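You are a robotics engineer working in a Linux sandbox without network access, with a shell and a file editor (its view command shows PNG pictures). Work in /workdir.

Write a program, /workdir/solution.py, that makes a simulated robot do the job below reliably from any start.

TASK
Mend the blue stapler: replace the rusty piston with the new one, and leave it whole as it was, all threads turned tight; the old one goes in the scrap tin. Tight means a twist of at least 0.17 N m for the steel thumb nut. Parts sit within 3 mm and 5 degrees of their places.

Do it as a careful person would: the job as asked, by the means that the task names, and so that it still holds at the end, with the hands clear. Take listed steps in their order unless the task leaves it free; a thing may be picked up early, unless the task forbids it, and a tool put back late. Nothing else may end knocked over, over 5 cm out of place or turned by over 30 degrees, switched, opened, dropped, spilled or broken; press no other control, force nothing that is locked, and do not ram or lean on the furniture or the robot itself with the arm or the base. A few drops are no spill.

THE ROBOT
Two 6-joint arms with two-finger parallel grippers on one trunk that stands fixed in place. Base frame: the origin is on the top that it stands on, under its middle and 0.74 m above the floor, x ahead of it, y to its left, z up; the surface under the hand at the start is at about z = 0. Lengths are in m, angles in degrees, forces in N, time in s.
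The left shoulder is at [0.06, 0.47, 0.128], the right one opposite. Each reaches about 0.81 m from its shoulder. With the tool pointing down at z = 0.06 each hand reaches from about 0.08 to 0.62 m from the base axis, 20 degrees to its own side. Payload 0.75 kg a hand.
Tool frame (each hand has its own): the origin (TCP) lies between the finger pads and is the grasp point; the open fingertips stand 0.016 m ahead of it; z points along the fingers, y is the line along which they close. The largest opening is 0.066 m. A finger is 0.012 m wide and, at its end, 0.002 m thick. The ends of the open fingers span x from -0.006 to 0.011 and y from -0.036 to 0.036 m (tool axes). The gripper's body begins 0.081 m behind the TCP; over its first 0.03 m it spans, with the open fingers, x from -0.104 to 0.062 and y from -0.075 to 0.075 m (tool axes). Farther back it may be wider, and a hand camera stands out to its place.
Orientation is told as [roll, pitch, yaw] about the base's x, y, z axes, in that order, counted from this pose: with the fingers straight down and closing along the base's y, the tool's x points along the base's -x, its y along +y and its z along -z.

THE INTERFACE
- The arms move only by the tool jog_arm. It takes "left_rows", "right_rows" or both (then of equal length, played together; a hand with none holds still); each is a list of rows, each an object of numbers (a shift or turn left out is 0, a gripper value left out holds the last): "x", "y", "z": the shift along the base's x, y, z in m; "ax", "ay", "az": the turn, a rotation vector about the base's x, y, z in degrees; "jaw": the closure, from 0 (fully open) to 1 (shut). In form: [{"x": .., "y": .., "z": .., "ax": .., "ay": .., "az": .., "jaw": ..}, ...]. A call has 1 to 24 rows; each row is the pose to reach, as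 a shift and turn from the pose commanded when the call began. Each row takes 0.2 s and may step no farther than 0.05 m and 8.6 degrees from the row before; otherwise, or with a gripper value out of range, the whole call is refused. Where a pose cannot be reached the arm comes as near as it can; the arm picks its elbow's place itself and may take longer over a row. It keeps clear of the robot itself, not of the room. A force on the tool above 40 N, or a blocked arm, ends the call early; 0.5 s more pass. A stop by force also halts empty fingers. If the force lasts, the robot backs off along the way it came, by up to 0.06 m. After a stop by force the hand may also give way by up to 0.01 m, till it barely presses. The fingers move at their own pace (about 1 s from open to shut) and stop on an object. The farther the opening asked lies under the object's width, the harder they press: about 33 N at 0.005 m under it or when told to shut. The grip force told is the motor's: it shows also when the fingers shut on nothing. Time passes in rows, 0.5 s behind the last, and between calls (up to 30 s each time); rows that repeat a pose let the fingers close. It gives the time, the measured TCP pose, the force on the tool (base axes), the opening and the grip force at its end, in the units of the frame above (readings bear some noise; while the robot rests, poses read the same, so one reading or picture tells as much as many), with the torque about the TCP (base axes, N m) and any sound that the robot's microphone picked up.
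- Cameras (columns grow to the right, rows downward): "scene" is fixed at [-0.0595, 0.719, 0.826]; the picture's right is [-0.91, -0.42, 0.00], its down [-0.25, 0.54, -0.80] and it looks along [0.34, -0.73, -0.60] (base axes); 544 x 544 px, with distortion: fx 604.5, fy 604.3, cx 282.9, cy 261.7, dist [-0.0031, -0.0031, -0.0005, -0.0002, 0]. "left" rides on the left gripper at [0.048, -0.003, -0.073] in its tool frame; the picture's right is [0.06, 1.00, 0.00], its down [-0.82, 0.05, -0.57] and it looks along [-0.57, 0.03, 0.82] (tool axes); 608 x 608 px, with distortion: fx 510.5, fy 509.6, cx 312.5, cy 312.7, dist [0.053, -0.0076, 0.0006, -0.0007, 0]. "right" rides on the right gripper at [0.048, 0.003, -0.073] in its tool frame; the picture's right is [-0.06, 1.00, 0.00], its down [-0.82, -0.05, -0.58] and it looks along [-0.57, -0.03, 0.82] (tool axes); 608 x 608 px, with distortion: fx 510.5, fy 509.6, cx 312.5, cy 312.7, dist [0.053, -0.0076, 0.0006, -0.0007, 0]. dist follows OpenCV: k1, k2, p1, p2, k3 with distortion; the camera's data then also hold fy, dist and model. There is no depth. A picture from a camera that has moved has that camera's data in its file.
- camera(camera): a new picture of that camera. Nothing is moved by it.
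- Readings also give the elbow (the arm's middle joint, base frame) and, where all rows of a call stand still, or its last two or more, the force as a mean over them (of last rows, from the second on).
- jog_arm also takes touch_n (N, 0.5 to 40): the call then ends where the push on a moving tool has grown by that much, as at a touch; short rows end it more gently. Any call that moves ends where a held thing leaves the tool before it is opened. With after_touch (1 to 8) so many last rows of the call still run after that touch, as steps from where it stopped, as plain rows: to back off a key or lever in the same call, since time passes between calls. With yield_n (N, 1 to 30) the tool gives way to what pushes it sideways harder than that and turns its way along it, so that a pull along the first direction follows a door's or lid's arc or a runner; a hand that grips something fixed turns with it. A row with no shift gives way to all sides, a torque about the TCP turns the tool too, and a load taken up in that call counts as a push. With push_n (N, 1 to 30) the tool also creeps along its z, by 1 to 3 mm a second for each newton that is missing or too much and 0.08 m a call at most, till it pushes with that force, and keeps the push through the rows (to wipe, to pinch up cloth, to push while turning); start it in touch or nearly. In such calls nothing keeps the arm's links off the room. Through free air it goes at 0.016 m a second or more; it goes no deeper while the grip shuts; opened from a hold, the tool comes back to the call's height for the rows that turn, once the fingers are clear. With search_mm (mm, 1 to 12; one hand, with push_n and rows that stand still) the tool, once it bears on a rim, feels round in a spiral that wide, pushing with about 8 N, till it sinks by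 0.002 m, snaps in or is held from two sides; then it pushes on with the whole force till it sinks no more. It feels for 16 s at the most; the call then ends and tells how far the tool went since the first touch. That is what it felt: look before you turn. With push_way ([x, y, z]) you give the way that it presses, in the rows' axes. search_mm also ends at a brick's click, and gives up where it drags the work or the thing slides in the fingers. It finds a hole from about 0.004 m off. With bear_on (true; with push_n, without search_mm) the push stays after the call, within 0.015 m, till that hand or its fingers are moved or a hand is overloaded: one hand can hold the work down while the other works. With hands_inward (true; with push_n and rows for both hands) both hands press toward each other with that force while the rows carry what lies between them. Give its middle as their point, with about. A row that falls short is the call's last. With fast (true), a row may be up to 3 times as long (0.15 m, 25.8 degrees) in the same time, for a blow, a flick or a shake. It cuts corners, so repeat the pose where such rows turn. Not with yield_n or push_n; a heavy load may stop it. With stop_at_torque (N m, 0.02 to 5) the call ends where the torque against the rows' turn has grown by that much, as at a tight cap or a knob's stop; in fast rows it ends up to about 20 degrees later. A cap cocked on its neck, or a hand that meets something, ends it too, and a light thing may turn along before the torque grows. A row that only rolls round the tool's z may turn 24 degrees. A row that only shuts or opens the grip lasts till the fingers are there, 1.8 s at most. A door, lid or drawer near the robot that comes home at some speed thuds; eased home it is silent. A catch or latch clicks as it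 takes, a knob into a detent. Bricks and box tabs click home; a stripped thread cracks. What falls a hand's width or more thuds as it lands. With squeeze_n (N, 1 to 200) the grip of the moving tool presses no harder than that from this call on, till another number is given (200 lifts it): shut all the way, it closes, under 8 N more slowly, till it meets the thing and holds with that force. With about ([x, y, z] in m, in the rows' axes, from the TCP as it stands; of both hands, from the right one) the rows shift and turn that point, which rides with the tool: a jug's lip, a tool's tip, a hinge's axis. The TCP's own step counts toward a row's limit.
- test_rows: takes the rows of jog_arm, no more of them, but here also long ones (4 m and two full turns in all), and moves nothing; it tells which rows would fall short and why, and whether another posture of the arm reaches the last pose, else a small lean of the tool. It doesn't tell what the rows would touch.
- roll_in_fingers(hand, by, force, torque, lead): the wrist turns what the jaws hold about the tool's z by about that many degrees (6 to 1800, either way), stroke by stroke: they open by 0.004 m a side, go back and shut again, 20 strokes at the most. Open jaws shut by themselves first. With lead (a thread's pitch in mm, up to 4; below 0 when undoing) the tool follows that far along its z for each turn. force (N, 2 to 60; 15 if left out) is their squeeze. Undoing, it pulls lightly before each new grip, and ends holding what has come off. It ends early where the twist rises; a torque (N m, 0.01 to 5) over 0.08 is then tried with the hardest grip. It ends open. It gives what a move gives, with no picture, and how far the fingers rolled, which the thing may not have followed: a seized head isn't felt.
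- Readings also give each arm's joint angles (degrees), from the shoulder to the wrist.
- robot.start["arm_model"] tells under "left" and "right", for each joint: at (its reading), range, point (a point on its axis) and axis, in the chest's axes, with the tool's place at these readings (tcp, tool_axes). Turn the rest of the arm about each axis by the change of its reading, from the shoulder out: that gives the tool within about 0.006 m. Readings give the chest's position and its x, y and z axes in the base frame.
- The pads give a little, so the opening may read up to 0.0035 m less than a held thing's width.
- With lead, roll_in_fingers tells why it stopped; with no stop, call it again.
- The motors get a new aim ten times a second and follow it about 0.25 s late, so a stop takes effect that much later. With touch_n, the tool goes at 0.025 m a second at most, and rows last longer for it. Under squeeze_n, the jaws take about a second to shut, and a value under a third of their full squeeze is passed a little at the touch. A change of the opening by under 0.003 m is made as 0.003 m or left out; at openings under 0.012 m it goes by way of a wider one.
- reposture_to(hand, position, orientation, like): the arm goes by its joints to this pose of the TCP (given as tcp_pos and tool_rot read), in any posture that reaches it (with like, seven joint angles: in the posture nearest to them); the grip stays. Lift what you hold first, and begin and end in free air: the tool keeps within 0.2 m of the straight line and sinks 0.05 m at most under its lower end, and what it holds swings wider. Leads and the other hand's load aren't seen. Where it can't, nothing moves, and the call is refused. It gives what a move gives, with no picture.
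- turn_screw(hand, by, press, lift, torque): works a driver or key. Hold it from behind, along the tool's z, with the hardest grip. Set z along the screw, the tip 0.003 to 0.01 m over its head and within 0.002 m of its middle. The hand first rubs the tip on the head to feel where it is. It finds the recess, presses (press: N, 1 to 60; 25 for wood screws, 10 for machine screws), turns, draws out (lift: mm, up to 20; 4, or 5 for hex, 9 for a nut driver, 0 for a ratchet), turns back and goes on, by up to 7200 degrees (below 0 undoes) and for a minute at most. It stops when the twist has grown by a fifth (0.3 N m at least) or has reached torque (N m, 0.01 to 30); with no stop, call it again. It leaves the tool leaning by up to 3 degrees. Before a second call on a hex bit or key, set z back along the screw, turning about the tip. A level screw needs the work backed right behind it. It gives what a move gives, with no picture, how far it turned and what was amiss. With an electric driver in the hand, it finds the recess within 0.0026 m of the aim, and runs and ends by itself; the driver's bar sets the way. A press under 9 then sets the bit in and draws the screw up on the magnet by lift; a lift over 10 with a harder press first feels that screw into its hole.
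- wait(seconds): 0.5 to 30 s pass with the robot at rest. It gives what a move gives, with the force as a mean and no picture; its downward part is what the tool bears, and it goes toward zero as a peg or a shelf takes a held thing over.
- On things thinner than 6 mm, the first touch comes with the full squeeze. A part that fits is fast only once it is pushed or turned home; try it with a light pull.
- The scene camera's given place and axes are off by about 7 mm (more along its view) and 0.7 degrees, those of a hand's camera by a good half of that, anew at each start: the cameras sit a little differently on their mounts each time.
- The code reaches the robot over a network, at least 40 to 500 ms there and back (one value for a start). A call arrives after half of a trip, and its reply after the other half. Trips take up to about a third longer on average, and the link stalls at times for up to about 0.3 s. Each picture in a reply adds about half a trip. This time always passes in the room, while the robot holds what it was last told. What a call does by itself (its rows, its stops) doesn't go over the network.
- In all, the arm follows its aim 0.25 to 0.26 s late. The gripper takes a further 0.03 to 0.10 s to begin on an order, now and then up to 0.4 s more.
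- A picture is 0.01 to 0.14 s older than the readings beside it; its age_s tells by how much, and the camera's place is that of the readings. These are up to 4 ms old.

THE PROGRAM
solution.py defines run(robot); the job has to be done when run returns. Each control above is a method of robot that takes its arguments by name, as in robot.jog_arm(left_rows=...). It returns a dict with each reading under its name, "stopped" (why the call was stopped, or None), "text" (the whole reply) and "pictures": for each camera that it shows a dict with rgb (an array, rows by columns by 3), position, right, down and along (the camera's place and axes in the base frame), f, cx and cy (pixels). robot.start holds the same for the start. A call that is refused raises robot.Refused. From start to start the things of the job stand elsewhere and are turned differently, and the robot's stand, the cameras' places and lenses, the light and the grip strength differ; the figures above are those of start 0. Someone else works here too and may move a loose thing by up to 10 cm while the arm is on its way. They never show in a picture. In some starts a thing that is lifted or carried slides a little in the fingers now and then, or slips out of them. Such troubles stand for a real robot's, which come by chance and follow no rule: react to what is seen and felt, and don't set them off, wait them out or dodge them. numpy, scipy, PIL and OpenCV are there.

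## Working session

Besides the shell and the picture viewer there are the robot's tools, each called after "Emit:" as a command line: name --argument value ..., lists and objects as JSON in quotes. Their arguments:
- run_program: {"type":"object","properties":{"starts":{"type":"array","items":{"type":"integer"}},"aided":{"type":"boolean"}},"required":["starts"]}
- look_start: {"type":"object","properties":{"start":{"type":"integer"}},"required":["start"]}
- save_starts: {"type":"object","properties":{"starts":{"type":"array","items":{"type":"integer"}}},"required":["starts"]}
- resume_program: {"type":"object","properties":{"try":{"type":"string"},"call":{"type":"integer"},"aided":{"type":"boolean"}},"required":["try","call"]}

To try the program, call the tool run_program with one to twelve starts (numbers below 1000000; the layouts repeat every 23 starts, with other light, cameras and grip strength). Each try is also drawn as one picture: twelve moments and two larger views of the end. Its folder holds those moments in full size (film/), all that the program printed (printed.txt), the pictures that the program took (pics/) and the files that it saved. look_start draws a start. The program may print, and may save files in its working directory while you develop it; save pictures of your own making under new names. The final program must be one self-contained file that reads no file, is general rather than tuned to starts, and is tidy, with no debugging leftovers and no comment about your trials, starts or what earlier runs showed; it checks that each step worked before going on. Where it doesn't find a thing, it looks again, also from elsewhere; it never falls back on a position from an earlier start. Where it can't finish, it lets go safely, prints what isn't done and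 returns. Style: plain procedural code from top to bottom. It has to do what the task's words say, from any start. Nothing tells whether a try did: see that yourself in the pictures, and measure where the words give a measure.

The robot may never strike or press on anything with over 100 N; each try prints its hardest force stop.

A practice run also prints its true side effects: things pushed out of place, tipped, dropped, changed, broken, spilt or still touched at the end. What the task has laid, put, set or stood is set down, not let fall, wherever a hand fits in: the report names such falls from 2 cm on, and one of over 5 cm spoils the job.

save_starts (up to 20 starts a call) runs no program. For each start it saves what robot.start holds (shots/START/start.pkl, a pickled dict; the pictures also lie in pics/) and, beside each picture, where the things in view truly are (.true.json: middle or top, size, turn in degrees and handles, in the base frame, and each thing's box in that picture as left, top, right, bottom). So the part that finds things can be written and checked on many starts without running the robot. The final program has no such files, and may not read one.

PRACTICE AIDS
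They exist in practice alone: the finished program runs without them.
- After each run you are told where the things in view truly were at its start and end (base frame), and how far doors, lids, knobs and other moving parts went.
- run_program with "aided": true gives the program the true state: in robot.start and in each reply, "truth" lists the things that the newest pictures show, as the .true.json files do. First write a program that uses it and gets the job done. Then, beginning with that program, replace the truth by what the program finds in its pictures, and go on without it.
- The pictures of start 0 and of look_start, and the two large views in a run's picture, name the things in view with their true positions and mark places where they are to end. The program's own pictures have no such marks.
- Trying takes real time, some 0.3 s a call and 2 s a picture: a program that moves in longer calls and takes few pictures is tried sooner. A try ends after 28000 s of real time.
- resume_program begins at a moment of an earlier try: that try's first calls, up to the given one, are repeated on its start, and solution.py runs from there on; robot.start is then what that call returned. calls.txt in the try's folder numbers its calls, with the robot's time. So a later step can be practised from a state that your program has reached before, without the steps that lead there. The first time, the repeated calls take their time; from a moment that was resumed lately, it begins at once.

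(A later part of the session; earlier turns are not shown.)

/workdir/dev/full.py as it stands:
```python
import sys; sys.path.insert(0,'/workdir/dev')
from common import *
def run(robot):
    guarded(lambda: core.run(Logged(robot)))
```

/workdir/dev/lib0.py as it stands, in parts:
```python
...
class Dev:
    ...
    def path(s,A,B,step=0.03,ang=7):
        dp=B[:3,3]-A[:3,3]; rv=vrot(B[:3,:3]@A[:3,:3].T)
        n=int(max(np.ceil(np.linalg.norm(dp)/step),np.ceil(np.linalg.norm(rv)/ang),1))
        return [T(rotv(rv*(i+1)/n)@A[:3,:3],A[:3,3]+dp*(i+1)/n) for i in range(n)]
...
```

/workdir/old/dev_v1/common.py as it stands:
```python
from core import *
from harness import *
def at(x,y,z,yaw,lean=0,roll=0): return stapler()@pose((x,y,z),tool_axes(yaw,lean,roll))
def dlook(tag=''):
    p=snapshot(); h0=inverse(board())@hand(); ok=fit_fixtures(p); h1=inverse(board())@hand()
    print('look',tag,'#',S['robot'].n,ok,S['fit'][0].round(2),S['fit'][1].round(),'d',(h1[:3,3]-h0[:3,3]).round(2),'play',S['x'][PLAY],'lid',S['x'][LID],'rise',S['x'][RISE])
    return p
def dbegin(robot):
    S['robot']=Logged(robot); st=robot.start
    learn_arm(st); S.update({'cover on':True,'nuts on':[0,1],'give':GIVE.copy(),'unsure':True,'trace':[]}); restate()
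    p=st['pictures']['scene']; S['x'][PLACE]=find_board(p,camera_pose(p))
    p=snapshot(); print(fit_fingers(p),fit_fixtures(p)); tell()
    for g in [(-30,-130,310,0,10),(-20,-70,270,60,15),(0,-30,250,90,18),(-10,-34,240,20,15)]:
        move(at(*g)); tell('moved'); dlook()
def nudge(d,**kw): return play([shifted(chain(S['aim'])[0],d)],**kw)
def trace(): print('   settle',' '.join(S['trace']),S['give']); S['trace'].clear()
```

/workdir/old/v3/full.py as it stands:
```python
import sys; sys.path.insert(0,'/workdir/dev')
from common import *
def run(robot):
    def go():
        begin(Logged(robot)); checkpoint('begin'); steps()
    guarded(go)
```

```bash
cd /workdir; cat src/60_steps.py
```

```text
# ---------------------------------------------------------------- taking and putting

PARKING = {"valve": (-120, -175), "near nut": (-120, -120), "far nut": (-120, -70), "cover": (-120, 20),
           "new piston": (-120, -120)}
STRIP = [(-120, y) for y in range(-190, 160, 20)] + [(95, y) for y in range(-360, -180, 30)]  # further free places
YAWS = sorted(range(-180, 180, 10), key=abs)
PITCHES = {name: LOOSE[name]["rests"] for name in PARTS} | {"new piston": (0, 108)}  # for setting down
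SLANT = (51, 71)  # how far the hand may slant to set down a small part, and a piston


def over_stapler(x, y, z, yaw, lean):
    return eased(stapler() @ pose((x, y, z), tool_axes(yaw, lean)))


def overviews():
    """Pictures in which to look for the board: of the scene camera, then of the hand camera from on high."""
    yield S["robot"].start["pictures"]["scene"]
    yield S["robot"].camera(camera="scene")["pictures"]["scene"]
    for y in -300, -200, -100:
        move(eased(pose((250, y, 380), tool_axes(90))))
        yield snapshot()


def survey():
    """Find the board and calibrate the arm by looking at it from several sides."""
    for picture in overviews():
        place = find_board(picture, camera_pose(picture))
        if place is not None:
            S["x"], S["spread"] = np.zeros(len(DOUBT)), np.diag(DOUBT ** 2)
            S["x"][PLACE] = place
            restate()
            picture = snapshot()
            fit_fingers(picture)
            fit_fixtures(picture)
            missing = {"board", "cover", *NUTS}
            for view in (-30, -130, 310, 0, 10), (-20, -70, 270, 60, 15), (0, -30, 250, 90, 18), (-20, -34, 250, 20, 0):
                move(over_stapler(*view))
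                look()
                missing -= set(S["seen"])
            if not missing:
                return
    raise Unfinished("the stapler was not found")


def where(name):
    return seated(name) if name in S["on"] else board() @ S["lying"][name]


def usual_grip(name, aside=-1.5):
    """The tool's pose in the frame of a part that it holds. The wrist leans back as far as it must at the seat."""
    part = PARTS[name]
    top = seated(name)
    top[2, 3] = max(part["entry"], HEAD_TOP) + 6
    for lean in np.arange(18 if name == "new piston" else 0, 40, 0.5):
        grip = tipped(part["tips"] * UP, tool_axes(90, lean)) @ pose((aside, 0, 0))
        if easy(top @ grip):
            return grip
    raise Unfinished(f"the seat of the {name} is out of reach")


def grips(name, place, pitch):
    """The grips that have room on a part at a place of the board and let it be set down at a pitch, the best first.

    Each is the tool's pose in the part's frame, after that has been spun about its axis by the angle given with it.
    """
    middle, opening, options = LOOSE[name]["middle"] * UP, PARTS[name]["opening"], []
    ground, place = floor(apply(place, [middle]), name)[0], board() @ place
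    for lean in range(-175, 185, 5):
        later = abs(abs(lean) - pitch)
        for spin in range(0, 360, 180 if name == "cover" else 10) if later < SLANT[name in PISTONS] else []:
            tool = place @ flat(0, 0, spin) @ tipped(middle, tool_axes(90, lean)) @ pose((-3, 0, 4.5))
            if tool[2, 2] < -0.5 and abs(tool[2, 1]) < 0.45:
                tool = shifted(tool, np.clip(ground + 1.5 - apply(tool, finger_points(opening))[:, 2].min(), 0, 5) * UP)
                aside = abs(wrapped(heading(tool) - 180 - toward(place[:3, 3])))
                cost = later ** 2 + (180 - tilt(tool)) ** 2 + 4000 * abs(tool[2, 1]) + 300 * tool[2, 0] + aside
                options.append((cost, spin, tool))
    for _, spin, tool in sorted(options, key=lambda option: option[0]):
        if roomy(tool, opening, name):
            yield inverse(place @ flat(0, 0, spin)) @ tool, spin


def free_poses(name, pitch):
    """Poses at a pitch in which a part may rest at a free place, from its own place on outward."""
    if name == "new piston" and pitch == 0:
        yield from (flat(*hole, yaw, 20) for hole in HOLES for yaw in YAWS)
        return
    home = S["lying"]["tin"][:2, 3] if name == "old piston" else np.array(PARKING[name])
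    for spot in [home] + sorted(STRIP * (name != "old piston"), key=lambda spot: np.linalg.norm(spot - home)):
        ground = floor(np.array([spot]), name)[0]
        for yaw in YAWS if ground < 20 else []:
            place = resting(name, np.r_[spot, ground], yaw, pitch)
            corners = corners_of(name, place)
            if np.ptp(floor(block(*zip(corners.min(0)[:2] - 8, corners.max(0)[:2] + 8), (0, 0), 4), name)) < 1:
                yield place


def berth(name, grip, pitch):
    """A pose on the board where a part can be set down at a pitch with this grip and be taken on from there, or None."""
    better = [other for other in PITCHES[name] if other < pitch]
    for side in (1, -1) if pitch % 180 else (1,):
        if tilt(pose(axes=turn((side * pitch + 180, 0, 0))) @ grip) < SLANT[name in PISTONS] + 4:
            for place in free_poses(name, side * pitch):
                if roomy(board() @ place @ grip, PARTS[name]["opening"], name) and (
                        any(grips(name, place, better[-1])) if better else in_order(name, place)):
                    return place
    return None


def odd_grip(name):
    """A grip on a part, however it lies, with which it can be set down most nearly upright."""
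    if name in PISTONS and tilt(S["lying"][name]) < 25 and roomy(where(name) @ usual_grip(name), 24, name):
        return usual_grip(name)
    for pitch in PITCHES[name]:
        for _, (grip, spin) in zip(range(6), grips(name, S["lying"][name], pitch)):
            if berth(name, grip, pitch) is not None:
                S["lying"][name] = S["lying"][name] @ flat(0, 0, spin)
                return grip
    raise Unfinished(f"the {name} lies where the hand cannot take it")


def shut(name, squeeze):
    """Close the fingers on a part, with the arm at ease."""
    rest = chain(S["q"] + S["give"] + (0, 0.6, 0, 0, 0, 0))[0]
    play([commanded(), rest], 0, squeeze_n=squeeze)
    if abs(S["width"] - PARTS[name]["width"]) > 3:
        raise Mishap(f"the fingers missed the {name}")


def confirm(name):
    """Look whether a part is where it is thought to be."""
    picture = look()
    if name not in S["on"] and not still_there(picture, name):
        raise Mishap(f"the {name} is not where it was")


def come_to(name, grip):
    """Bring the open fingers round a part."""
    tool = where(name) @ grip
    back = (212 - tips(tool)[2]) * UP if name in S["on"] else -HOVER * tool[:3, 2]
    travel(eased(shifted(tool, back)), PARTS[name]["opening"])
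    confirm(name)
    move(where(name) @ grip, step=8)
    confirm(name)
    settle(where(name) @ grip)


def foot():
    """The pose of the held part."""
    return hand() @ S["in hand"]


def holding(place):
    """The tool's pose that puts the held part at a place."""
    return place @ inverse(S["in hand"])


def lift(name):
    """Grip a part, raise it clear of what guides it and make sure that it came along."""
    part, place = PARTS[name], where(name)
    shut(name, part["squeeze"])
    S["held"], S["in hand"] = name, inverse(hand()) @ place
    S["on"] = [other for other in S["on"] if other != name]
    S["lying"].pop(name, None)
    if place[2, 3] > 85:
        rise = max(part["entry"] + 10 - place[2, 3], HEAD_TOP + 10 - place[2, 3], 15)
    else:
        rise = 55 if name in PISTONS else 20
    move(shifted(hand(), rise * UP), step=6)
    look(blade=tilt(place) < 20)
    if foot()[2, 3] < place[2, 3] + rise - 13:
        S["held"] = None
        raise Mishap(f"the {name} did not come along")


def release(name):
    """Open the fingers and draw them up and off."""
    S["held"] = None
    jaws(PARTS[name]["opening"])
    move(shifted(hand(), 25 * UP), step=10)


def lay_down(name):
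    """Let a part go just over the board, however it hangs in the fingers."""
    spot = next((spot for spot in STRIP if floor(block(*zip(np.subtract(spot, 30), np.add(spot, 30)), (0, 0), 5)).max()
                 < BOARD_TOP + 1), STRIP[0])
    travel(board() @ tipped((*spot, 120), tool_axes(90)))
    lowest = min(corners_of(name, foot())[:, 2].min(), tips(hand())[2])
    move(shifted(hand(), (BOARD_TOP + 1 - lowest) * UP), step=8)
    release(name)


def park(name):
    """Set the held part down at a free place, as nearly upright as the grip allows."""
    places = (berth(name, inverse(S["in hand"]), pitch) for pitch in PITCHES[name])
    place = next((place for place in places if place is not None), None)
    if place is None:
        lay_down(name)
        raise Mishap(f"the {name} could not be set down properly")
    in_block = name == "new piston" and tilt(place) < 1
    travel(holding(shifted(board() @ place, (62 if in_block else 20) * UP)))
    look()
    if in_block:
        settle(holding(shifted(board() @ place, 48 * UP)), 0.8, 2.5, S["in hand"][:3, 3])
        if not sink(board() @ place):
            raise Mishap("the new piston would not go into its block")
    else:
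        for beyond in 5, 9, 13:
            move(holding(shifted(board() @ place, -beyond * UP)), step=8)
            if foot()[2, 3] < place[2, 3] + 2:
                break
    place[:2, 3] = apply(inverse(board()), foot()[:3, 3])[:2]
    S["lying"][name] = place if tilt(place) > 1 or name in ("cover", "new piston") else pose(place[:3, 3])
    release(name)
    confirm(name)


def scrap():
    """Lay the held piston into the tin: its blade touches down first, then it leans over between slack fingers."""
    tin = board() @ S["lying"]["tin"]
    travel(tin @ pose((0, 10, 140), tool_axes(90, -30)))
    if not still_there(look(), "tin"):
        search("tin", apply(inverse(board()), tin[:3, 3]))
        return scrap()
    tin = board() @ S["lying"]["tin"]
    blade = apply(tin, (0, -38, 4))
    touch = shifted(hand(), blade - foot()[:3, 3])
    move(shifted(touch, -3 * UP), step=12)
    jaws(0, squeeze_n=5)
    S["held"] = None
    arm = apply(touch, (1.5, 0, 9.5)) - blade
    upright = np.degrees(np.arccos(unit(arm)[2]))
    for angle in 45, 55, 65, 72:
        move(shifted(touch, 0.96 * turn(tin[:3, 0] * (upright - angle)) @ arm - arm), step=6)
    jaws(26)
    move(shifted(hand(), tin[:3, :3] @ (0, 10, 70)))


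def sink(place):
    """Lower the held part to a place, circling where it sticks; tells whether it got there."""
    radius = 1.5
    while foot()[2, 3] > place[2, 3] + 1.2 and radius < 6:
        before = foot()[2, 3]
        move(holding(shifted(place, max(before - place[2, 3] - 14, -5) * UP)), step=4)
        if foot()[2, 3] > max(before - 4, place[2, 3] + 1.2):
            circle(radius, S["in hand"][:3, 3])
            radius += 1
    return foot()[2, 3] < place[2, 3] + 2.5


def put_away(name):
    if name == "old piston" and tilt(foot()) < 35:
        scrap()
    else:
        park(name)


def in_seat(name):
    """Look whether a part is in its seat, or a nut on its thread, and note it."""
    height = THREAD if name in NUTS else 0
    forget(name, height, (0.3, 0.3, 0, 1.5) if name in NUTS else (0.7, 0.7, 1, 1))
    loosen(PLAY, (0.5, 0.5, 0.2))
    S["on"].append(name)
    look()
    if name not in S["seen"] or proud(name) > height + 1.8:
        S["on"].remove(name)
    return name in S["on"]


def put_in(name):
    """Bring the held part into its seat; a nut only onto the end of its thread."""
    entry = PARTS[name]["entry"]
    forget(name, THREAD if name in NUTS else 0, np.zeros(4))
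    if name == "valve":
        S["x"][OFF[name]][:2] = S["x"][OFF["new piston"]][:2]

    def level(z):
        return holding(shifted(seated(name), (z - seated(name)[2, 3]) * UP))

    def check_grip():
        if name not in S["seen"] or np.linalg.norm(turn_of(usual_grip(name) @ S["in hand"])) > 25:
            raise Mishap(f"the {name} lies askew in the fingers")

    check_grip()
    travel(eased(level(max(entry, HEAD_TOP) + (11 if name in PISTONS else 16))))
    loosen(PLAY, (0.3, 0.3, 0.2))
    look(blade=True)
    check_grip()
    for _ in range(4):
        move(level(entry + 8), step=8)
        look()
        settle(level(entry + 4), 0.8, 2.5, S["in hand"][:3, 3])
        if sink(seated(name)):
            release(name)
            break
        move(level(entry + 10), step=8)
        look()
    else:
        move(level(max(entry, HEAD_TOP) + 11), step=8)
    if S["held"] or not in_seat(name):
        raise Mishap(f"the {name} did not go into its seat")


# ---------------------------------------------------------------- the nuts

def regrip(name, angle, squeeze):
    """Take a new grip on a nut, with the wrist rolled to an angle."""
    if S["width"] < 30:
        jaws(PARTS[name]["opening"])
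    restate()
    roll(angle - S["aim"][5])
    loosen(PLAY, (0.5, 0.5, 0.2))
    look()
    q = readings_for(seated(name) @ usual_grip(name, 0))[0]
    settle(hand(q=np.r_[q[:5], S["q"][5]]), 1.4, 2)
    shut(name, squeeze)


def stroke(name, way, **options):
    """Turn a nut by one sweep of the wrist: way is 1 to screw it on and -1 to undo it."""
    regrip(name, -165 * way, 200 if way < 0 and proud(name) < 0.4 else 17)
    before = S["q"][5]
    reply = roll(330 * way, -0.9 * way, **options)
    S["x"][OFF[name]][3] = np.clip(proud(name) - (S["q"][5] - before) / 360, 0, THREAD)
    loosen(OFF[name], (0, 0, 0, 0.4))
    return reply


def unscrew(name):
    come_to(name, usual_grip(name, 0))
    for count in range(12):
        stroke(name, -1)
        if count >= 6 and proud(name) > THREAD - 0.7:
            break
    jaws(PARTS[name]["opening"])
    roll(-S["aim"][5])
    loosen(PLAY, (0.5, 0.5, 0.2))
    look()
    settle(seated(name) @ usual_grip(name))


def tighten(name):
    """Turn a nut in small steps with the hardest grip, till two steps in a row took enough twist."""
    held = 0
    for _ in range(4):
        regrip(name, -20, 200)
        twist = 0
        for _ in range(6):
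            roll(3)
            held, twist = max(held, min(twist, S["twist"])), S["twist"]
            if held > 0.28:
                break
        jaws(PARTS[name]["opening"])
        if held > 0.28:
            break
    return held > 0.22


def screw_on(name):
    come_to(name, usual_grip(name, 0))
    for _ in range(12):
        if stroke(name, 1, stop_at_torque=0.15)["stopped"] and proud(name) < 1:
            break
    tight = tighten(name)
    move(eased(shifted(hand(), 25 * UP)), step=10)
    roll(-S["aim"][5])
    look()
    if proud(name) > 1.5:
        take_off(name)
    if name not in S["on"] or not tight:
        raise Mishap(f"the {name} did not come down tight")


# ---------------------------------------------------------------- the job

def in_order(name, place):
    """Whether a part is well placed: the old piston in the tin, any other ready to be taken as usual."""
    if name == "old piston":
        return within(apply(inverse(S["lying"]["tin"]), corners_of(name, place))[:, :2], oblong(-52, 52, -72, 72)).all()
    return tilt(place) < 6 and place[2, 3] < 25 and roomy(board() @ place @ usual_grip(name), PARTS[name]["opening"], name)


def locate(name):
    """Search for a part whose place is not known, starting under the hand; it may have fallen into its seat."""
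    if name not in S["on"] and name not in S["lying"]:
        near = apply(inverse(board()), tips(hand())) * (1, 1, 0)
        if np.linalg.norm(near) < 60:
            travel(eased(tipped(apply(seated(name), (0, 0, 0)) * (1, 1, 0) + 225 * UP,
                                (seated(name) @ usual_grip(name))[:3, :3])), 66)
            if in_seat(name):
                return
        search(name, near)


def set_in_order(name):
    """Move a loose part, and turn it over where need be, till it is well placed."""
    for _ in range(6):
        locate(name)
        if name in S["on"] or in_order(name, S["lying"][name]):
            return
        come_to(name, odd_grip(name))
        lift(name)
        put_away(name)
    raise Unfinished(f"the {name} could not be set right")


def look_round(name):
    survey()
    for name in "tin", "new piston":
        search(name, np.r_[BLOCK_PLAN.mean(0), 0] - (60, 0, 0))


def take_off(name):
    set_in_order(name)
    if name in S["on"]:
        if name in NUTS:
            unscrew(name)
        else:
            come_to(name, usual_grip(name))
        lift(name)
        put_away(name)
        set_in_order(name)


def put_on(name):
    set_in_order(name)
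    if name not in S["on"]:
        come_to(name, usual_grip(name))
        lift(name)
        put_in(name)
    if name in NUTS:
        screw_on(name)


STEPS = ([(look_round, "stapler")] + [(take_off, name) for name in (*NUTS, "cover", "valve", "old piston")]
         + [(put_on, name) for name in ("new piston", "valve", "cover", *NUTS[::-1])])


def let_go(name=None):
    """Empty the hand: a held part is set down, anything else is let go where it is."""
    if S["held"]:
        put_away(S["held"])
    else:
        restate()
        jaws(min(max(S["width"] + 12, 24), 66))


def withdraw(name):
    let_go()
    travel(S["tool"], 66)


def achieve(step, name):
    """Do a step, and after a mishap take it up again from the state that things are in. Tells whether it is done."""
    for attempt in range(8):
        try:
            if attempt:
                let_go()
            step(name)
            return True
        except (Mishap, S["robot"].Refused) as mishap:
            print(f"Mishap: {mishap}.")
        except Unfinished as reason:
            print(f"Giving up: {reason}.")
            break
    return False


def run(robot):
    S.update({"robot": robot, "on": ["old piston", "valve", "cover", *NUTS], "held": None, "lying": {},
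              "give": GIVE, "unsure": True})
    learn_arm(robot.start)
    undone = []
    for count, (step, name) in enumerate(STEPS):
        if not achieve(step, name):
            if name != "old piston" or name in S["on"] or S["held"]:
                undone += STEPS[count:]
                break
            undone.append((step, name))
    achieve(withdraw, "hand")
    for step, name in undone:
        print(f"Not done: {step.__name__.replace('_', ' ')} the {name}.")
    if not undone:
        print("The stapler is mended.")
```

```bash
cd /workdir; cp dev/full.py solution.py; python3 -c "
import sys; sys.path.insert(0,'dev'); import core; print(len(core.STEPS))"
```

```text
11
```

Emit:
run_program --starts '[113,114]' --aided true

```text
start 113: the program ran to its end; ended at 903 s after 620 calls; force stops 0; side effects: none; picture: runs/031_start113/film.png
truly, at the start (base frame, m): new piston middle [0.36, -0.289, 0.062], turned -90.0 degrees; stapler head cover middle [0.32, -0.03, 0.169], turned -90.0 degrees; steel thumb nut middle [0.32, 0.004, 0.188], turned -90.0 degrees; steel thumb nut middle [0.32, -0.064, 0.188], turned -90.0 degrees; scrap tin top [0.225, -0.315, 0.016], turned -90.0 degrees; scrap tin middle [0.225, -0.315, 0.025], turned -90.0 degrees; clamped air stapler middle [0.32, -0.099, 0.103], turned -90.0 degrees; seat foam middle [0.48, 0.6, 0.032]; service board middle [0.3, -0.08, 0.031], turned -90.0 degrees; bare seat pad middle [0.48, 0.6, 0.008], turned -94.0 degrees; staple strip middle [0.568, -0.35, 0.009], turned -85.0 degrees; staple box middle [0.569, -0.376, 0.014], turned -87.0 degrees; staple strip middle [0.573, -0.375, 0.009], turned -88.0 degrees
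truly, at the end (base frame, m): stapler head cover middle [0.321, -0.029, 0.169], turned -90.0 degrees; steel thumb nut middle [0.32, 0.005, 0.188], turned -15.0 degrees; steel thumb nut middle [0.32, -0.063, 0.188], turned 42.0 degrees; rusty piston middle [0.225, -0.301, 0.034], turned 57.0 degrees; scrap tin top [0.225, -0.315, 0.016], turned -90.0 degrees; scrap tin middle [0.225, -0.315, 0.025], turned -90.0 degrees; clamped air stapler middle [0.32, -0.098, 0.103], turned -90.0 degrees; seat foam middle [0.48, 0.6, 0.032]; service board middle [0.3, -0.08, 0.031], turned -90.0 degrees; bare seat pad middle [0.48, 0.6, 0.008], turned -94.0 degrees; staple strip middle [0.568, -0.35, 0.009], turned -85.0 degrees
#384 Mishap: the far nut did not go into its seat.
#508 Mishap: the near nut is not where it was.
#620 The stapler is mended.

start 114: the program ran to its end; ended at 888 s after 683 calls; force stops 0; side effects: none; picture: runs/031_start114/film.png
truly, at the start (base frame, m): new piston middle [0.36, -0.289, 0.062], turned -90.0 degrees; stapler head cover middle [0.32, -0.03, 0.169], turned -90.0 degrees; steel thumb nut middle [0.32, 0.004, 0.188], turned -90.0 degrees; steel thumb nut middle [0.32, -0.064, 0.188], turned -90.0 degrees; scrap tin top [0.225, -0.315, 0.016], turned -90.0 degrees; clamped air stapler middle [0.32, -0.099, 0.103], turned -90.0 degrees; scrap tin middle [0.225, -0.315, 0.025], turned -90.0 degrees; service board middle [0.3, -0.08, 0.031], turned -90.0 degrees; seat foam middle [0.48, 0.6, 0.032]; bare seat pad middle [0.48, 0.6, 0.008], turned -94.0 degrees; stapler leaflet middle [0.568, -0.094, 0.133], turned -91.0 degrees
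truly, at the end (base frame, m): stapler head cover middle [0.322, -0.028, 0.169], turned -91.0 degrees; steel thumb nut middle [0.321, 0.005, 0.188], turned -14.0 degrees; steel thumb nut middle [0.321, -0.063, 0.188], turned -23.0 degrees; rusty piston middle [0.226, -0.304, 0.034], turned 65.0 degrees; scrap tin top [0.225, -0.315, 0.016], turned -90.0 degrees; clamped air stapler middle [0.321, -0.098, 0.103], turned -90.0 degrees; scrap tin middle [0.225, -0.315, 0.025], turned -90.0 degrees; service board middle [0.3, -0.08, 0.031], turned -90.0 degrees; seat foam middle [0.48, 0.6, 0.032]; bare seat pad middle [0.48, 0.6, 0.008], turned -94.0 degrees; stapler leaflet middle [0.568, -0.094, 0.133], turned -91.0 degrees
#507 Mishap: the far nut did not come down tight.
#683 The stapler is mended.
```

```bash
cd /workdir; grep -n -B32 -A40 "Mishap: the far" runs/031_start113/trace.txt | cut -c1-230
```

```text
353-#357 t532   < set_in_order far nut  tips [ -1.   -0.5 195.4] lean [0.2 0.6] w 65.6 F [-3.6, -5.9, -2.4]
354-#357 t532   > come_to far nut 
355-#362 t539    fit board:1.00/21 stapl:0.70/10 OK play [-0.7 -0.2  0.2] proud 0.0 -0.5 0.1
356-#362 t539    still far nut True [ 0.2 -0.   0.   0.  -0.   0. ] 1.00/45 board [-119.1  -69.6   12. ] tilt 0 axis 156 base-mid [ 198. -104.   19.]
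357-      T humb nut [ 201 -100   19] y89.0 t0; humb nut [ 201 -149   19] y85.0 t0;
358-#365 t542    fit board:1.00/11 stapl:1.00/3 FAILED play [-0.7 -0.2  0.2] proud 0.0 -0.5 0.1
359-#365 t542    still far nut True [-0.   0.2  0.1  0.1 -0.   0. ] 1.00/55 board [-119.2  -69.4   12.1] tilt 0 axis -137 base-mid [ 198. -104.   19.]
360-      T humb nut [ 201 -100   19] y89.0 t0; humb nut [ 201 -149   19] y85.0 t0;
361-#368 t546    settled in 3 err [0.1 0.4 1.4] give [ 0.1 -1.2 -0.3 -0.1  0.   0. ]
362-#368 t546   < come_to far nut   tips [-118.6  -67.    18.1] lean [0.  3.7] w 33.7 F [-1.0, -1.8, 1.4]
363-#368 t546   > lift far nut
364-#369 t547    shut far nut 20  tips [-118.6  -67.5   18. ] lean [0.1 3.5] w 24.1 F [-0.7, -1.7, -0.3]
365-#370 t549    moved foot [-118.8  -69.2   30.8] tilt [-0.1  0.3] yaw -0.4 w 24.1 F [0.2, 0.2, -2.9]
366-#372 t550    fit board:1.00/6 stapl:1.00/6 FAILED play [-0.7 -0.2  0.2] proud 0.0 -0.5 0.1
367-#372 t550    held far nut [ 0.3 -0.2 -0.2 -0.1  0.  -0. ] 1.00/56 foot [-118.6  -69.    31.4] tilt [-0.   0.2] yaw -0.3 w 24.1 F [0.6, -0.2, -3.2]
368-      T humb nut [ 201 -100   38] y88.0 t1; humb nut [ 201 -149   19] y85.0 t0;
369-#372 t550   < lift far nut  foot [-118.6  -69.    31.4] tilt [-0.   0.2] yaw -0.3 w 24.1 F [0.6, -0.2, -3.2]
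370-#372 t550   > put_in far nut
371-#376 t556    fit board:1.00/33 stapl:0.72/4 cover:1.00/49 OK play [-0.6 -0.2  0.2] proud 0.0 -0.5 0.2
372-#376 t556    held far nut [ 0.1 -0.  -0.3 -0.  -0.2  0. ] 1.00/56 foot [  0.2  33.9 206.6] tilt [-1.  -1.8] yaw -28.6 w 24.1 F [-4.2, -7.3, -4.0]
373-      T humb nut [319   3 214] y60.0 t2; humb nut [ 201 -149   19] y85.0 t0;
374-#379 t559    fit board:1.00/30 stapl:0.75/4 cover:1.00/48 OK play [-0.6 -0.1  0.2] proud 0.0 -0.5 0.2
375-#379 t559    held far nut [ 0.   0.  -0.   0.   0.1 -0. ] 1.00/56 foot [  0.8  34.  198.6] tilt [-0.1  0.1] yaw -28.4 w 24.1 F [-3.5, -6.3, -3.7]
376-      T humb nut [320   4 205] y60.0 t0; humb nut [ 201 -149   19] y85.0 t0;
377-#379 t559    settled in 0 err [ 0.8 -0.1  1.6] give [ 0.1 -1.2 -0.3 -0.1  0.   0. ]
378-#379 t559    > sink 
379-#380 t561     moved foot [  1.   36.  186.9] tilt [-0.4 -0.8] yaw -28.4 w 23.8 F [3.0, 5.8, -1.6]
380-#380 t561    < sink  True foot [  1.   36.  186.9] tilt [-0.4 -0.8] yaw -28.4 w 23.8 F [3.0, 5.8, -1.6]
381-#380 t561    > release far nut
382-#382 t563    < release far nut  tips [  1.7  36.3 213.8] lean [2.1 2.9] w 33.7 F [-1.9, -3.3, -0.4]
383-#384 t564    fit board:0.03/38 stapl:0.00/4 cover:0.23/51 farn:0.38/50 FAILED play [-0.6 -0.1  0.2] proud 0.0 -0.5 0.2 6.0
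384-#384 t564    in_seat far nut False tips [  2.1  36.8 214.3] lean [2.1 3. ] w 33.7 F [-2.6, -3.4, -1.6]
385:#384 t564   Mishap: the far nut did not go into its seat.
386-#384 t564   > let_go 
387-#385 t566   < let_go   tips [  1.9  37.1 211.2] lean [1.9 2.8] w 45.6 F [0.9, 1.7, 2.5]
388-#385 t566   > set_in_order far nut
389-#388 t568    fit board:1.00/50 stapl:1.00/2 cover:1.00/49 farn:1.00/48 OK play [-0.6 -0.1  0.2] proud 0.0 -0.5 0.2 6.1
390-#388 t568    in_seat far nut True tips [  0.2  35.4 219.3] lean [2.9 5.3] w 65.6 F [4.8, 8.6, 4.5]
391-#388 t568   < set_in_order far nut  tips [  0.2  35.4 219.3] lean [2.9 5.3] w 65.6 F [4.8, 8.6, 4.5]
392-#388 t568   > screw_on far nut
393-#388 t568    > come_to far nut 
394-#391 t571     fit board:1.00/38 stapl:0.75/4 cover:1.00/49 farn:1.00/52 OK play [-0.6 -0.   0.2] proud 0.0 -0.5 0.2 6.1
395-#394 t574     fit board:1.00/33 stapl:0.80/5 cover:1.00/46 farn:1.00/58 OK play [-0.6 -0.1  0.2] proud 0.0 -0.5 0.2 6.1
396-#400 t581     settled in 6 err [ 0.4 -0.2  0.1] give [ 0.  -1.8 -0.3  0.   0.1  0.1]
397-#400 t581    < come_to far nut   tips [  0.5  33.8 191.7] lean [1.8 3. ] w 34.3 F [0.3, 0.6, -0.1]
398-#403 t584    fit board:1.00/72 stapl:0.91/44 cover:0.99/67 farn:0.95/56 OK play [-0.1 -0.3  0.3] proud 0.0 -0.5 0.1 6.3
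399-#405 t587    settled in 2 err [-0.3  0.3  0.8] give [ 0.  -1.8 -0.2  0.   0.   0.1]
400-#406 t588    shut far nut 17  tips [ -0.3  33.9 192.5] lean [1.3 2.4] w 24.1 F [-4.1, -7.3, -3.2]
401-#407 t592    roll 330 q6 164.2 lead 1.01 twist 0.03 tips [  0.4  34.  191.8] lean [1.3 2.3] w 24.1 F [1.8, 2.8, 8.7]
402-#411 t598    fit board:1.00/67 stapl:0.83/42 cover:1.00/67 farn:0.98/58 OK play [-0.  -0.3  0.3] proud 0.0 -0.5 0.0 5.3
403-#411 t598    settled in 0 err [-0.1  0.9 -1. ] give [ 0.  -1.8 -0.2  0.   0.   0.1]
404-#412 t600    shut far nut 17  tips [ -0.3  33.7 192.2] lean [1.3 2.4] w 24.1 F [-4.1, -7.4, 0.2]
405-#413 t603    roll 330 q6 164.6 lead 0.78 twist 0.01 tips [ -0.1  34.  190.8] lean [1.4 2.4] w 23.8 F [-1.2, -1.5, 0.0]
406-#417 t609    fit board:1.00/69 stapl:0.83/42 cover:1.00/65 farn:0.97/58 OK play [-0.  -0.3  0.3] proud 0.0 -0.5 -0.0 4.4
407-#418 t611    settled in 1 err [-0.4 -1.3 -1.2] give [ 0.  -1.9 -0.2  0.  -0.1  0.1]
408-#419 t612    shut far nut 17  tips [ -1.   32.9 188.7] lean [0.8 2.1] w 23.8 F [-3.5, -3.9, 0.0]
409-#420 t616    roll 330 q6 164.6 lead 0.68 twist 0.05 tips [ -0.3  33.  188.2] lean [1.  1.9] w 23.8 F [-3.4, -4.2, 0.3]
410-#424 t622    fit board:1.00/64 stapl:0.85/40 cover:0.97/68 farn:0.95/57 OK play [-0.1 -0.4  0.3] proud 0.0 -0.5 -0.0 3.4
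411-#424 t622    settled in 0 err [-0.3 -0.3  0.1] give [ 0.  -1.9 -0.2  0.  -0.1  0.1]
412-#425 t624    shut far nut 17  tips [ -0.3  33.8 188.9] lean [1.1 2.2] w 24.1 F [0.6, -0.9, 0.0]
413-#426 t628    roll 330 q6 164.6 lead 0.52 twist -0.01 tips [  0.2  34.1 188.7] lean [0.9 2.1] w 24.1 F [2.6, 4.9, 9.0]
414-#430 t634    fit board:1.00/66 stapl:0.85/41 cover:0.98/66 farn:0.97/57 OK play [-0.  -0.2  0.3] proud 0.0 -0.5 -0.1 2.4
415-#430 t634    settled in 0 err [0.7 0.3 1. ] give [ 0.  -1.9 -0.2  0.  -0.1  0.1]
416-#431 t636    shut far nut 17  tips [  0.3  34.3 186.4] lean [0.8 1.7] w 23.8 F [-4.6, -7.8, -5.1]
417-#432 t640    roll 330 q6 164.5 lead 0.73 twist 0.01 tips [  0.3  34.3 185.9] lean [0.8 1.5] w 23.8 F [1.8, 2.8, 3.2]
418-#436 t646    fit board:1.00/68 stapl:0.86/42 cover:0.99/64 farn:0.97/58 OK play [-0.  -0.3  0.3] proud 0.0 -0.5 -0.1 1.5
419-#441 t651    settled in 5 err [ 1.   0.5 -0.7] give [ 0.1 -2.5  0.2 -0.1 -0.3 -0. ]
420-#442 t653    shut far nut 17  tips [  0.1  34.2 188.5] lean [1.4 2.2] w 23.8 F [-1.3, -0.3, -0.2]
421-#443 t656    roll 330 q6 164.2 lead 0.72 twist -0.00 tips [  0.2  34.4 188.5] lean [1.4 2.1] w 23.8 F [1.9, 2.8, 8.4]
422-#447 t662    fit board:1.00/68 stapl:0.98/42 cover:0.96/68 farn:0.83/55 OK play [-0.1 -0.4  0.3] proud 0.0 -0.5 -0.1 0.6
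423-#450 t666    settled in 3 err [-0.2  0.1 -1.1] give [ 0.  -2.  -0.1 -0.  -0.1 -0. ]
424-#451 t668    shut far nut 17  tips [ -0.5  33.6 184.9] lean [1.3 2.2] w 24.1 F [-4.0, -7.4, -2.9]
425-   ! 452 jog_arm 672.1 ['stopped in row 15 (right hand): the torque grew by the amount asked; the commanded pose is now the measured one']
```

```bash
cd /workdir; grep -n -B75 -A12 "Mishap: the far" runs/031_start114/trace.txt | cut -c1-230
```

```text
385-#390 t537   < put_in far nut  tips [  1.5  38.  212.2] lean [2.4 4.7] w 33.8 F [-3.0, -5.5, -1.8]
386-#390 t537   > screw_on far nut
387-#390 t537    > come_to far nut 
388-#393 t540     fit board:1.00/43 stapl:1.00/5 cover:0.98/57 farn:1.00/50 OK play [-0.  -0.2 -0.1] proud -0.3 -0.5 0.3 6.2
389-#396 t542     fit board:1.00/42 stapl:1.00/6 cover:1.00/54 farn:1.00/53 OK play [ 0.  -0.2 -0.1] proud -0.3 -0.5 0.4 6.3
390-#400 t547     settled in 4 err [ 0.5  0.5 -0.6] give [ 0.1 -1.8 -0.1 -0.1 -0.3  0.1]
391-#400 t547    < come_to far nut   tips [  0.5  34.4 191.1] lean [2.  3.7] w 33.8 F [-1.4, -3.6, -3.6]
392-#403 t550    fit board:1.00/77 stapl:0.91/46 cover:0.99/71 farn:0.91/56 OK play [ 0.5 -0.5  0. ] proud -0.3 -0.5 0.2 6.4
393-#405 t552    settled in 2 err [-0.9 -0.2  0.9] give [ 0.1 -2.  -0.   0.  -0.3  0.1]
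394-#406 t553    shut far nut 17  tips [ -0.7  33.5 194. ] lean [2.1 3.9] w 23.9 F [-2.4, -5.1, 0.5]
395-#407 t557    roll 330 q6 164.9 lead 0.59 twist 0.05 tips [ -0.   33.8 192.5] lean [2.2 3.9] w 23.9 F [1.2, 1.2, 1.2]
396-#411 t563    fit board:1.00/76 stapl:0.89/46 cover:0.96/73 farn:0.93/55 OK play [ 0.5 -0.5  0.1] proud -0.3 -0.5 0.1 5.6
397-#413 t565    settled in 2 err [-0.1 -0.3  0.6] give [ 0.1 -1.8  0.   0.  -0.4  0.1]
398-#414 t566    shut far nut 17  tips [  0.   33.9 190.3] lean [2.  3.8] w 23.9 F [-1.8, -4.4, -2.1]
399-#415 t570    roll 330 q6 164.3 lead 0.84 twist 0.03 tips [  0.1  33.6 189.9] lean [2.  3.6] w 23.9 F [-0.2, 1.2, 1.7]
400-#419 t576    fit board:1.00/75 stapl:0.96/46 cover:0.95/73 farn:0.90/55 OK play [ 0.4 -0.6  0.1] proud -0.3 -0.5 0.1 4.7
401-#419 t576    settled in 0 err [0.3 0.2 1.5] give [ 0.1 -1.8  0.   0.  -0.4  0.1]
402-#420 t578    shut far nut 17  tips [  0.3  34.3 191.8] lean [2.2 3.9] w 24.2 F [-2.2, -5.0, -0.9]
403-#421 t582    roll 330 q6 164.5 lead 0.79 twist 0.03 tips [  0.2  34.4 191.2] lean [2.2 3.8] w 23.9 F [2.2, 3.8, 10.1]
404-#425 t587    fit board:1.00/76 stapl:0.93/46 cover:0.95/72 farn:0.90/54 OK play [ 0.5 -0.5  0.1] proud -0.3 -0.5 0.0 3.7
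405-#426 t589    settled in 1 err [0.5 0.3 1.5] give [ 0.1 -1.8  0.   0.1 -0.3  0.1]
406-#427 t590    shut far nut 17  tips [ -1.1  33.1 190.1] lean [1.9 3.3] w 23.9 F [-1.6, -2.5, 8.7]
407-#428 t594    roll 330 q6 164.4 lead 0.80 twist 0.02 tips [ -0.2  33.5 189.3] lean [1.9 3.3] w 23.9 F [-6.2, -8.1, -4.6]
408-#432 t599    fit board:1.00/75 stapl:0.96/46 cover:0.92/72 farn:0.90/54 OK play [ 0.5 -0.5  0. ] proud -0.3 -0.5 0.0 2.7
409-#435 t603    settled in 3 err [-0.1 -0.5  1.5] give [ 0.  -2.2  0.4  0.1 -0.6  0.1]
410-#436 t604    shut far nut 17  tips [  0.1  34.2 187.9] lean [1.8 3.1] w 24.2 F [-4.2, -5.1, -2.5]
411-#437 t608    roll 330 q6 164.7 lead 0.82 twist 0.00 tips [ -0.1  34.1 187.5] lean [1.6 3.1] w 23.9 F [1.5, 3.5, 0.1]
412-#441 t613    fit board:1.00/73 stapl:0.96/45 cover:0.96/70 farn:0.96/56 OK play [ 0.5 -0.6  0. ] proud -0.3 -0.5 -0.0 1.8
413-#442 t615    settled in 1 err [0.  0.6 0.2] give [ 0.  -2.   0.3  0.  -0.4  0.1]
414-#443 t616    shut far nut 17  tips [ -0.1  34.2 187.1] lean [1.9 3.6] w 24.2 F [1.6, 5.2, 6.5]
415-#444 t620    roll 330 q6 165.0 lead 0.38 twist 0.05 tips [ -0.2  34.4 187.4] lean [1.9 3.5] w 23.9 F [1.2, 0.6, 4.3]
416-#448 t625    fit board:1.00/76 stapl:0.93/45 cover:0.93/73 farn:0.95/55 OK play [ 0.4 -0.6  0. ] proud -0.3 -0.5 -0.0 0.8
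417-#451 t629    settled in 3 err [ 0.5  1.2 -1.2] give [ 0.1 -2.2  0.4 -0.  -0.4  0.1]
418-#452 t630    shut far nut 17  tips [  0.3  34.5 184.6] lean [1.8 3.3] w 23.9 F [2.8, 4.1, 8.9]
419-   ! 453 jog_arm 633.3 ['stopped in row 14 (right hand): the torque grew by the amount asked; the commanded pose is now the measured one']
420-#453 t633    roll 330 q6 105.0 lead 0.00 twist 0.00 tips [ -4.   39.2 184.8] lean [1.7 3.9] w 23.2 F [-1.0, 3.4, -0.2]
421-#453 t633    > tighten far nut
422-#458 t638     fit board:0.89/37 stapl:0.87/8 cover:0.67/51 farn:0.98/54 OK play [1.4 0.2 0.2] proud -0.3 -0.5 -0.0 0.3
423-#462 t642     settled in 4 err [-0.2  0.1 -0.3] give [ 0.1 -2.1  0.2 -0.  -0.3  0.1]
424-#463 t643     shut far nut 200  tips [  0.   34.  185.6] lean [2.4 4.2] w 23.9 F [2.0, 1.5, 2.3]
425-#464 t644     roll 3 q6 -16.6 lead 0.28 twist 0.05 tips [ -0.   34.  185.6] lean [2.5 4.2] w 23.9 F [1.2, 2.3, 2.2]
426-#465 t645     roll 3 q6 -13.6 lead 0.28 twist 0.05 tips [ -0.   34.  185.6] lean [2.5 4.2] w 23.9 F [0.5, 2.3, 2.3]
427-#466 t646     roll 3 q6 -10.6 lead 0.29 twist -0.00 tips [ -0.   34.  185.6] lean [2.5 4.2] w 23.9 F [3.6, 5.0, 5.7]
428-#467 t647     roll 3 q6 -7.8 lead 0.49 twist 0.05 tips [ -0.   34.  185.5] lean [2.6 4.2] w 23.9 F [2.8, 5.0, 4.9]
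429-#468 t647     roll 3 q6 -4.8 lead 0.40 twist 0.02 tips [ -0.   34.  185.5] lean [2.6 4.2] w 23.9 F [2.4, 5.4, 4.7]
430-#469 t648     roll 3 q6 -1.6 lead 0.21 twist -0.00 tips [ -0.1  34.  185.4] lean [2.6 4.2] w 23.9 F [3.3, 5.2, 3.6]
431-#473 t651     fit board:1.00/34 stapl:0.86/7 cover:0.65/51 farn:0.98/53 OK play [1.7 0.5 0.4] proud -0.3 -0.5 0.0 0.3
432-#473 t651     settled in 0 err [-0.5  0.  -0.3] give [ 0.1 -2.1  0.2 -0.  -0.3  0.1]
433-#474 t652     shut far nut 200  tips [ -0.1  33.9 185.5] lean [2.4 4.3] w 23.6 F [5.5, 8.2, 9.9]
434-#475 t653     roll 3 q6 -17.1 lead 0.54 twist 0.05 tips [ -0.   33.9 185.4] lean [2.5 4.4] w 23.6 F [1.7, 2.8, 3.6]
435-#476 t654     roll 3 q6 -13.9 lead 0.42 twist 0.02 tips [ -0.1  33.9 185.4] lean [2.6 4.4] w 23.6 F [4.5, 8.7, 9.4]
436-#477 t655     roll 3 q6 -11.1 lead 0.54 twist 0.04 tips [ -0.1  33.8 185.4] lean [2.6 4.5] w 23.6 F [2.3, 3.8, 4.3]
437-#478 t656     roll 3 q6 -8.0 lead 0.53 twist 0.08 tips [ -0.1  33.8 185.3] lean [2.7 4.4] w 23.6 F [3.3, 4.8, 4.2]
438-#479 t656     roll 3 q6 -4.9 lead 0.41 twist 0.04 tips [ -0.2  33.9 185.3] lean [2.8 4.3] w 23.6 F [1.7, 2.5, 2.5]
439-#480 t657     roll 3 q6 -2.0 lead 0.50 twist 0.06 tips [ -0.1  33.9 185.3] lean [2.8 4.3] w 23.6 F [3.9, 4.5, 5.2]
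440-#484 t660     fit board:1.00/34 stapl:1.00/7 cover:0.65/51 farn:0.98/53 OK play [2.  0.4 0.5] proud -0.3 -0.5 0.0 0.4
441-#484 t660     settled in 0 err [-0.7 -0.5 -0.4] give [ 0.1 -2.1  0.2 -0.  -0.3  0.1]
442-#485 t662     shut far nut 200  tips [ -0.3  33.3 185.6] lean [2.6 4.4] w 23.6 F [2.9, 4.4, 3.0]
443-#486 t662     roll 3 q6 -17.1 lead 0.45 twist 0.02 tips [ -0.4  33.3 185.5] lean [2.6 4.4] w 23.6 F [1.6, 5.5, 4.2]
444-#487 t663     roll 3 q6 -13.9 lead 0.33 twist 0.04 tips [ -0.4  33.4 185.4] lean [2.7 4.3] w 23.6 F [-0.5, -3.1, -0.2]
445-#488 t664     roll 3 q6 -10.9 lead 0.32 twist 0.01 tips [ -0.4  33.4 185.4] lean [2.7 4.3] w 23.6 F [1.6, 2.2, 2.0]
446-#489 t665     roll 3 q6 -7.8 lead 0.20 twist 0.03 tips [ -0.5  33.4 185.4] lean [2.8 4.3] w 23.6 F [1.9, 3.2, 1.3]
447-#490 t665     roll 3 q6 -4.8 lead 0.22 twist 0.05 tips [ -0.5  33.4 185.4] lean [2.8 4.2] w 23.6 F [3.8, 5.1, 4.2]
448-#491 t666     roll 3 q6 -1.8 lead 0.23 twist 0.04 tips [ -0.5  33.4 185.4] lean [2.8 4.2] w 23.6 F [2.6, 4.3, 4.7]
449-#495 t669     fit board:1.00/33 stapl:1.00/7 cover:0.65/51 farn:0.98/53 OK play [2.  0.5 0.5] proud -0.3 -0.5 0.0 0.4
450-#495 t669     settled in 0 err [-0.9 -0.4 -0.3] give [ 0.1 -2.1  0.2 -0.  -0.3  0.1]
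451-#496 t671     shut far nut 200  tips [ -0.3  33.1 185.5] lean [2.6 4.3] w 23.6 F [3.2, 4.8, 5.9]
452-#497 t672     roll 3 q6 -16.9 lead 0.16 twist 0.03 tips [ -0.3  33.1 185.6] lean [2.7 4.3] w 23.6 F [-1.3, -1.8, -0.2]
453-#498 t672     roll 3 q6 -14.0 lead 0.25 twist 0.05 tips [ -0.4  33.1 185.6] lean [2.7 4.3] w 23.6 F [-1.6, -2.5, 0.0]
454-#499 t673     roll 3 q6 -11.0 lead 0.26 twist 0.06 tips [ -0.4  33.2 185.6] lean [2.7 4.3] w 23.6 F [0.6, -1.2, 0.0]
455-#500 t674     roll 3 q6 -8.1 lead 0.37 twist 0.01 tips [ -0.5  33.2 185.6] lean [2.7 4.3] w 23.6 F [0.6, 0.1, 0.7]
456-#501 t675     roll 3 q6 -5.3 lead 0.48 twist 0.03 tips [ -0.5  33.2 185.6] lean [2.7 4.2] w 23.6 F [2.6, 4.9, 5.7]
457-#502 t676     roll 3 q6 -2.3 lead 0.50 twist 0.09 tips [ -0.5  33.2 185.5] lean [2.7 4.3] w 23.6 F [1.8, 1.9, 0.9]
458-#503 t676    < tighten far nut False tips [ -0.6  33.2 185.6] lean [2.7 4.2] w 34.4 F [-0.1, -2.3, -1.2]
459-#507 t680    fit board:1.00/47 stapl:1.00/5 cover:0.73/64 farn:1.00/45 OK play [2.1 0.8 0.5] proud -0.3 -0.5 0.0 0.3
460:#507 t680   Mishap: the far nut did not come down tight.
461-#507 t680   > let_go 
462-#508 t681   < let_go   tips [ -1.   32.3 214.7] lean [3.3 5.4] w 46.5 F [-4.0, -7.5, -4.3]
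463-#508 t681   > set_in_order far nut
464-#508 t681   < set_in_order far nut  tips [ -1.   32.3 214.7] lean [3.3 5.4] w 46.5 F [-4.0, -7.5, -4.3]
465-#508 t681   > screw_on far nut
466-#508 t681    > come_to far nut 
467-#511 t683     fit board:0.98/47 stapl:1.00/5 cover:0.72/62 farn:0.98/46 OK play [2.2 0.9 0.5] proud -0.3 -0.5 0.0 0.3
468-#514 t687     fit board:1.00/32 stapl:1.00/7 cover:0.71/49 farn:0.96/53 OK play [2.2 0.9 0.5] proud -0.3 -0.5 0.0 0.3
469-#514 t687     settled in 0 err [-0.7  0.  -1.1] give [ 0.1 -2.1  0.2 -0.  -0.3  0.1]
470-#514 t687    < come_to far nut   tips [ -0.8  34.  184.8] lean [2.5 4.4] w 34.4 F [1.3, 1.4, 1.2]
471-#517 t690    fit board:1.00/75 stapl:0.45/44 cover:0.68/73 farn:0.91/56 OK play [2.7 0.7 0.6] proud -0.3 -0.5 -0.0 0.3
472-#517 t690    settled in 0 err [-0.5 -0.6 -0.2] give [ 0.1 -2.1  0.2 -0.  -0.3  0.1]
```

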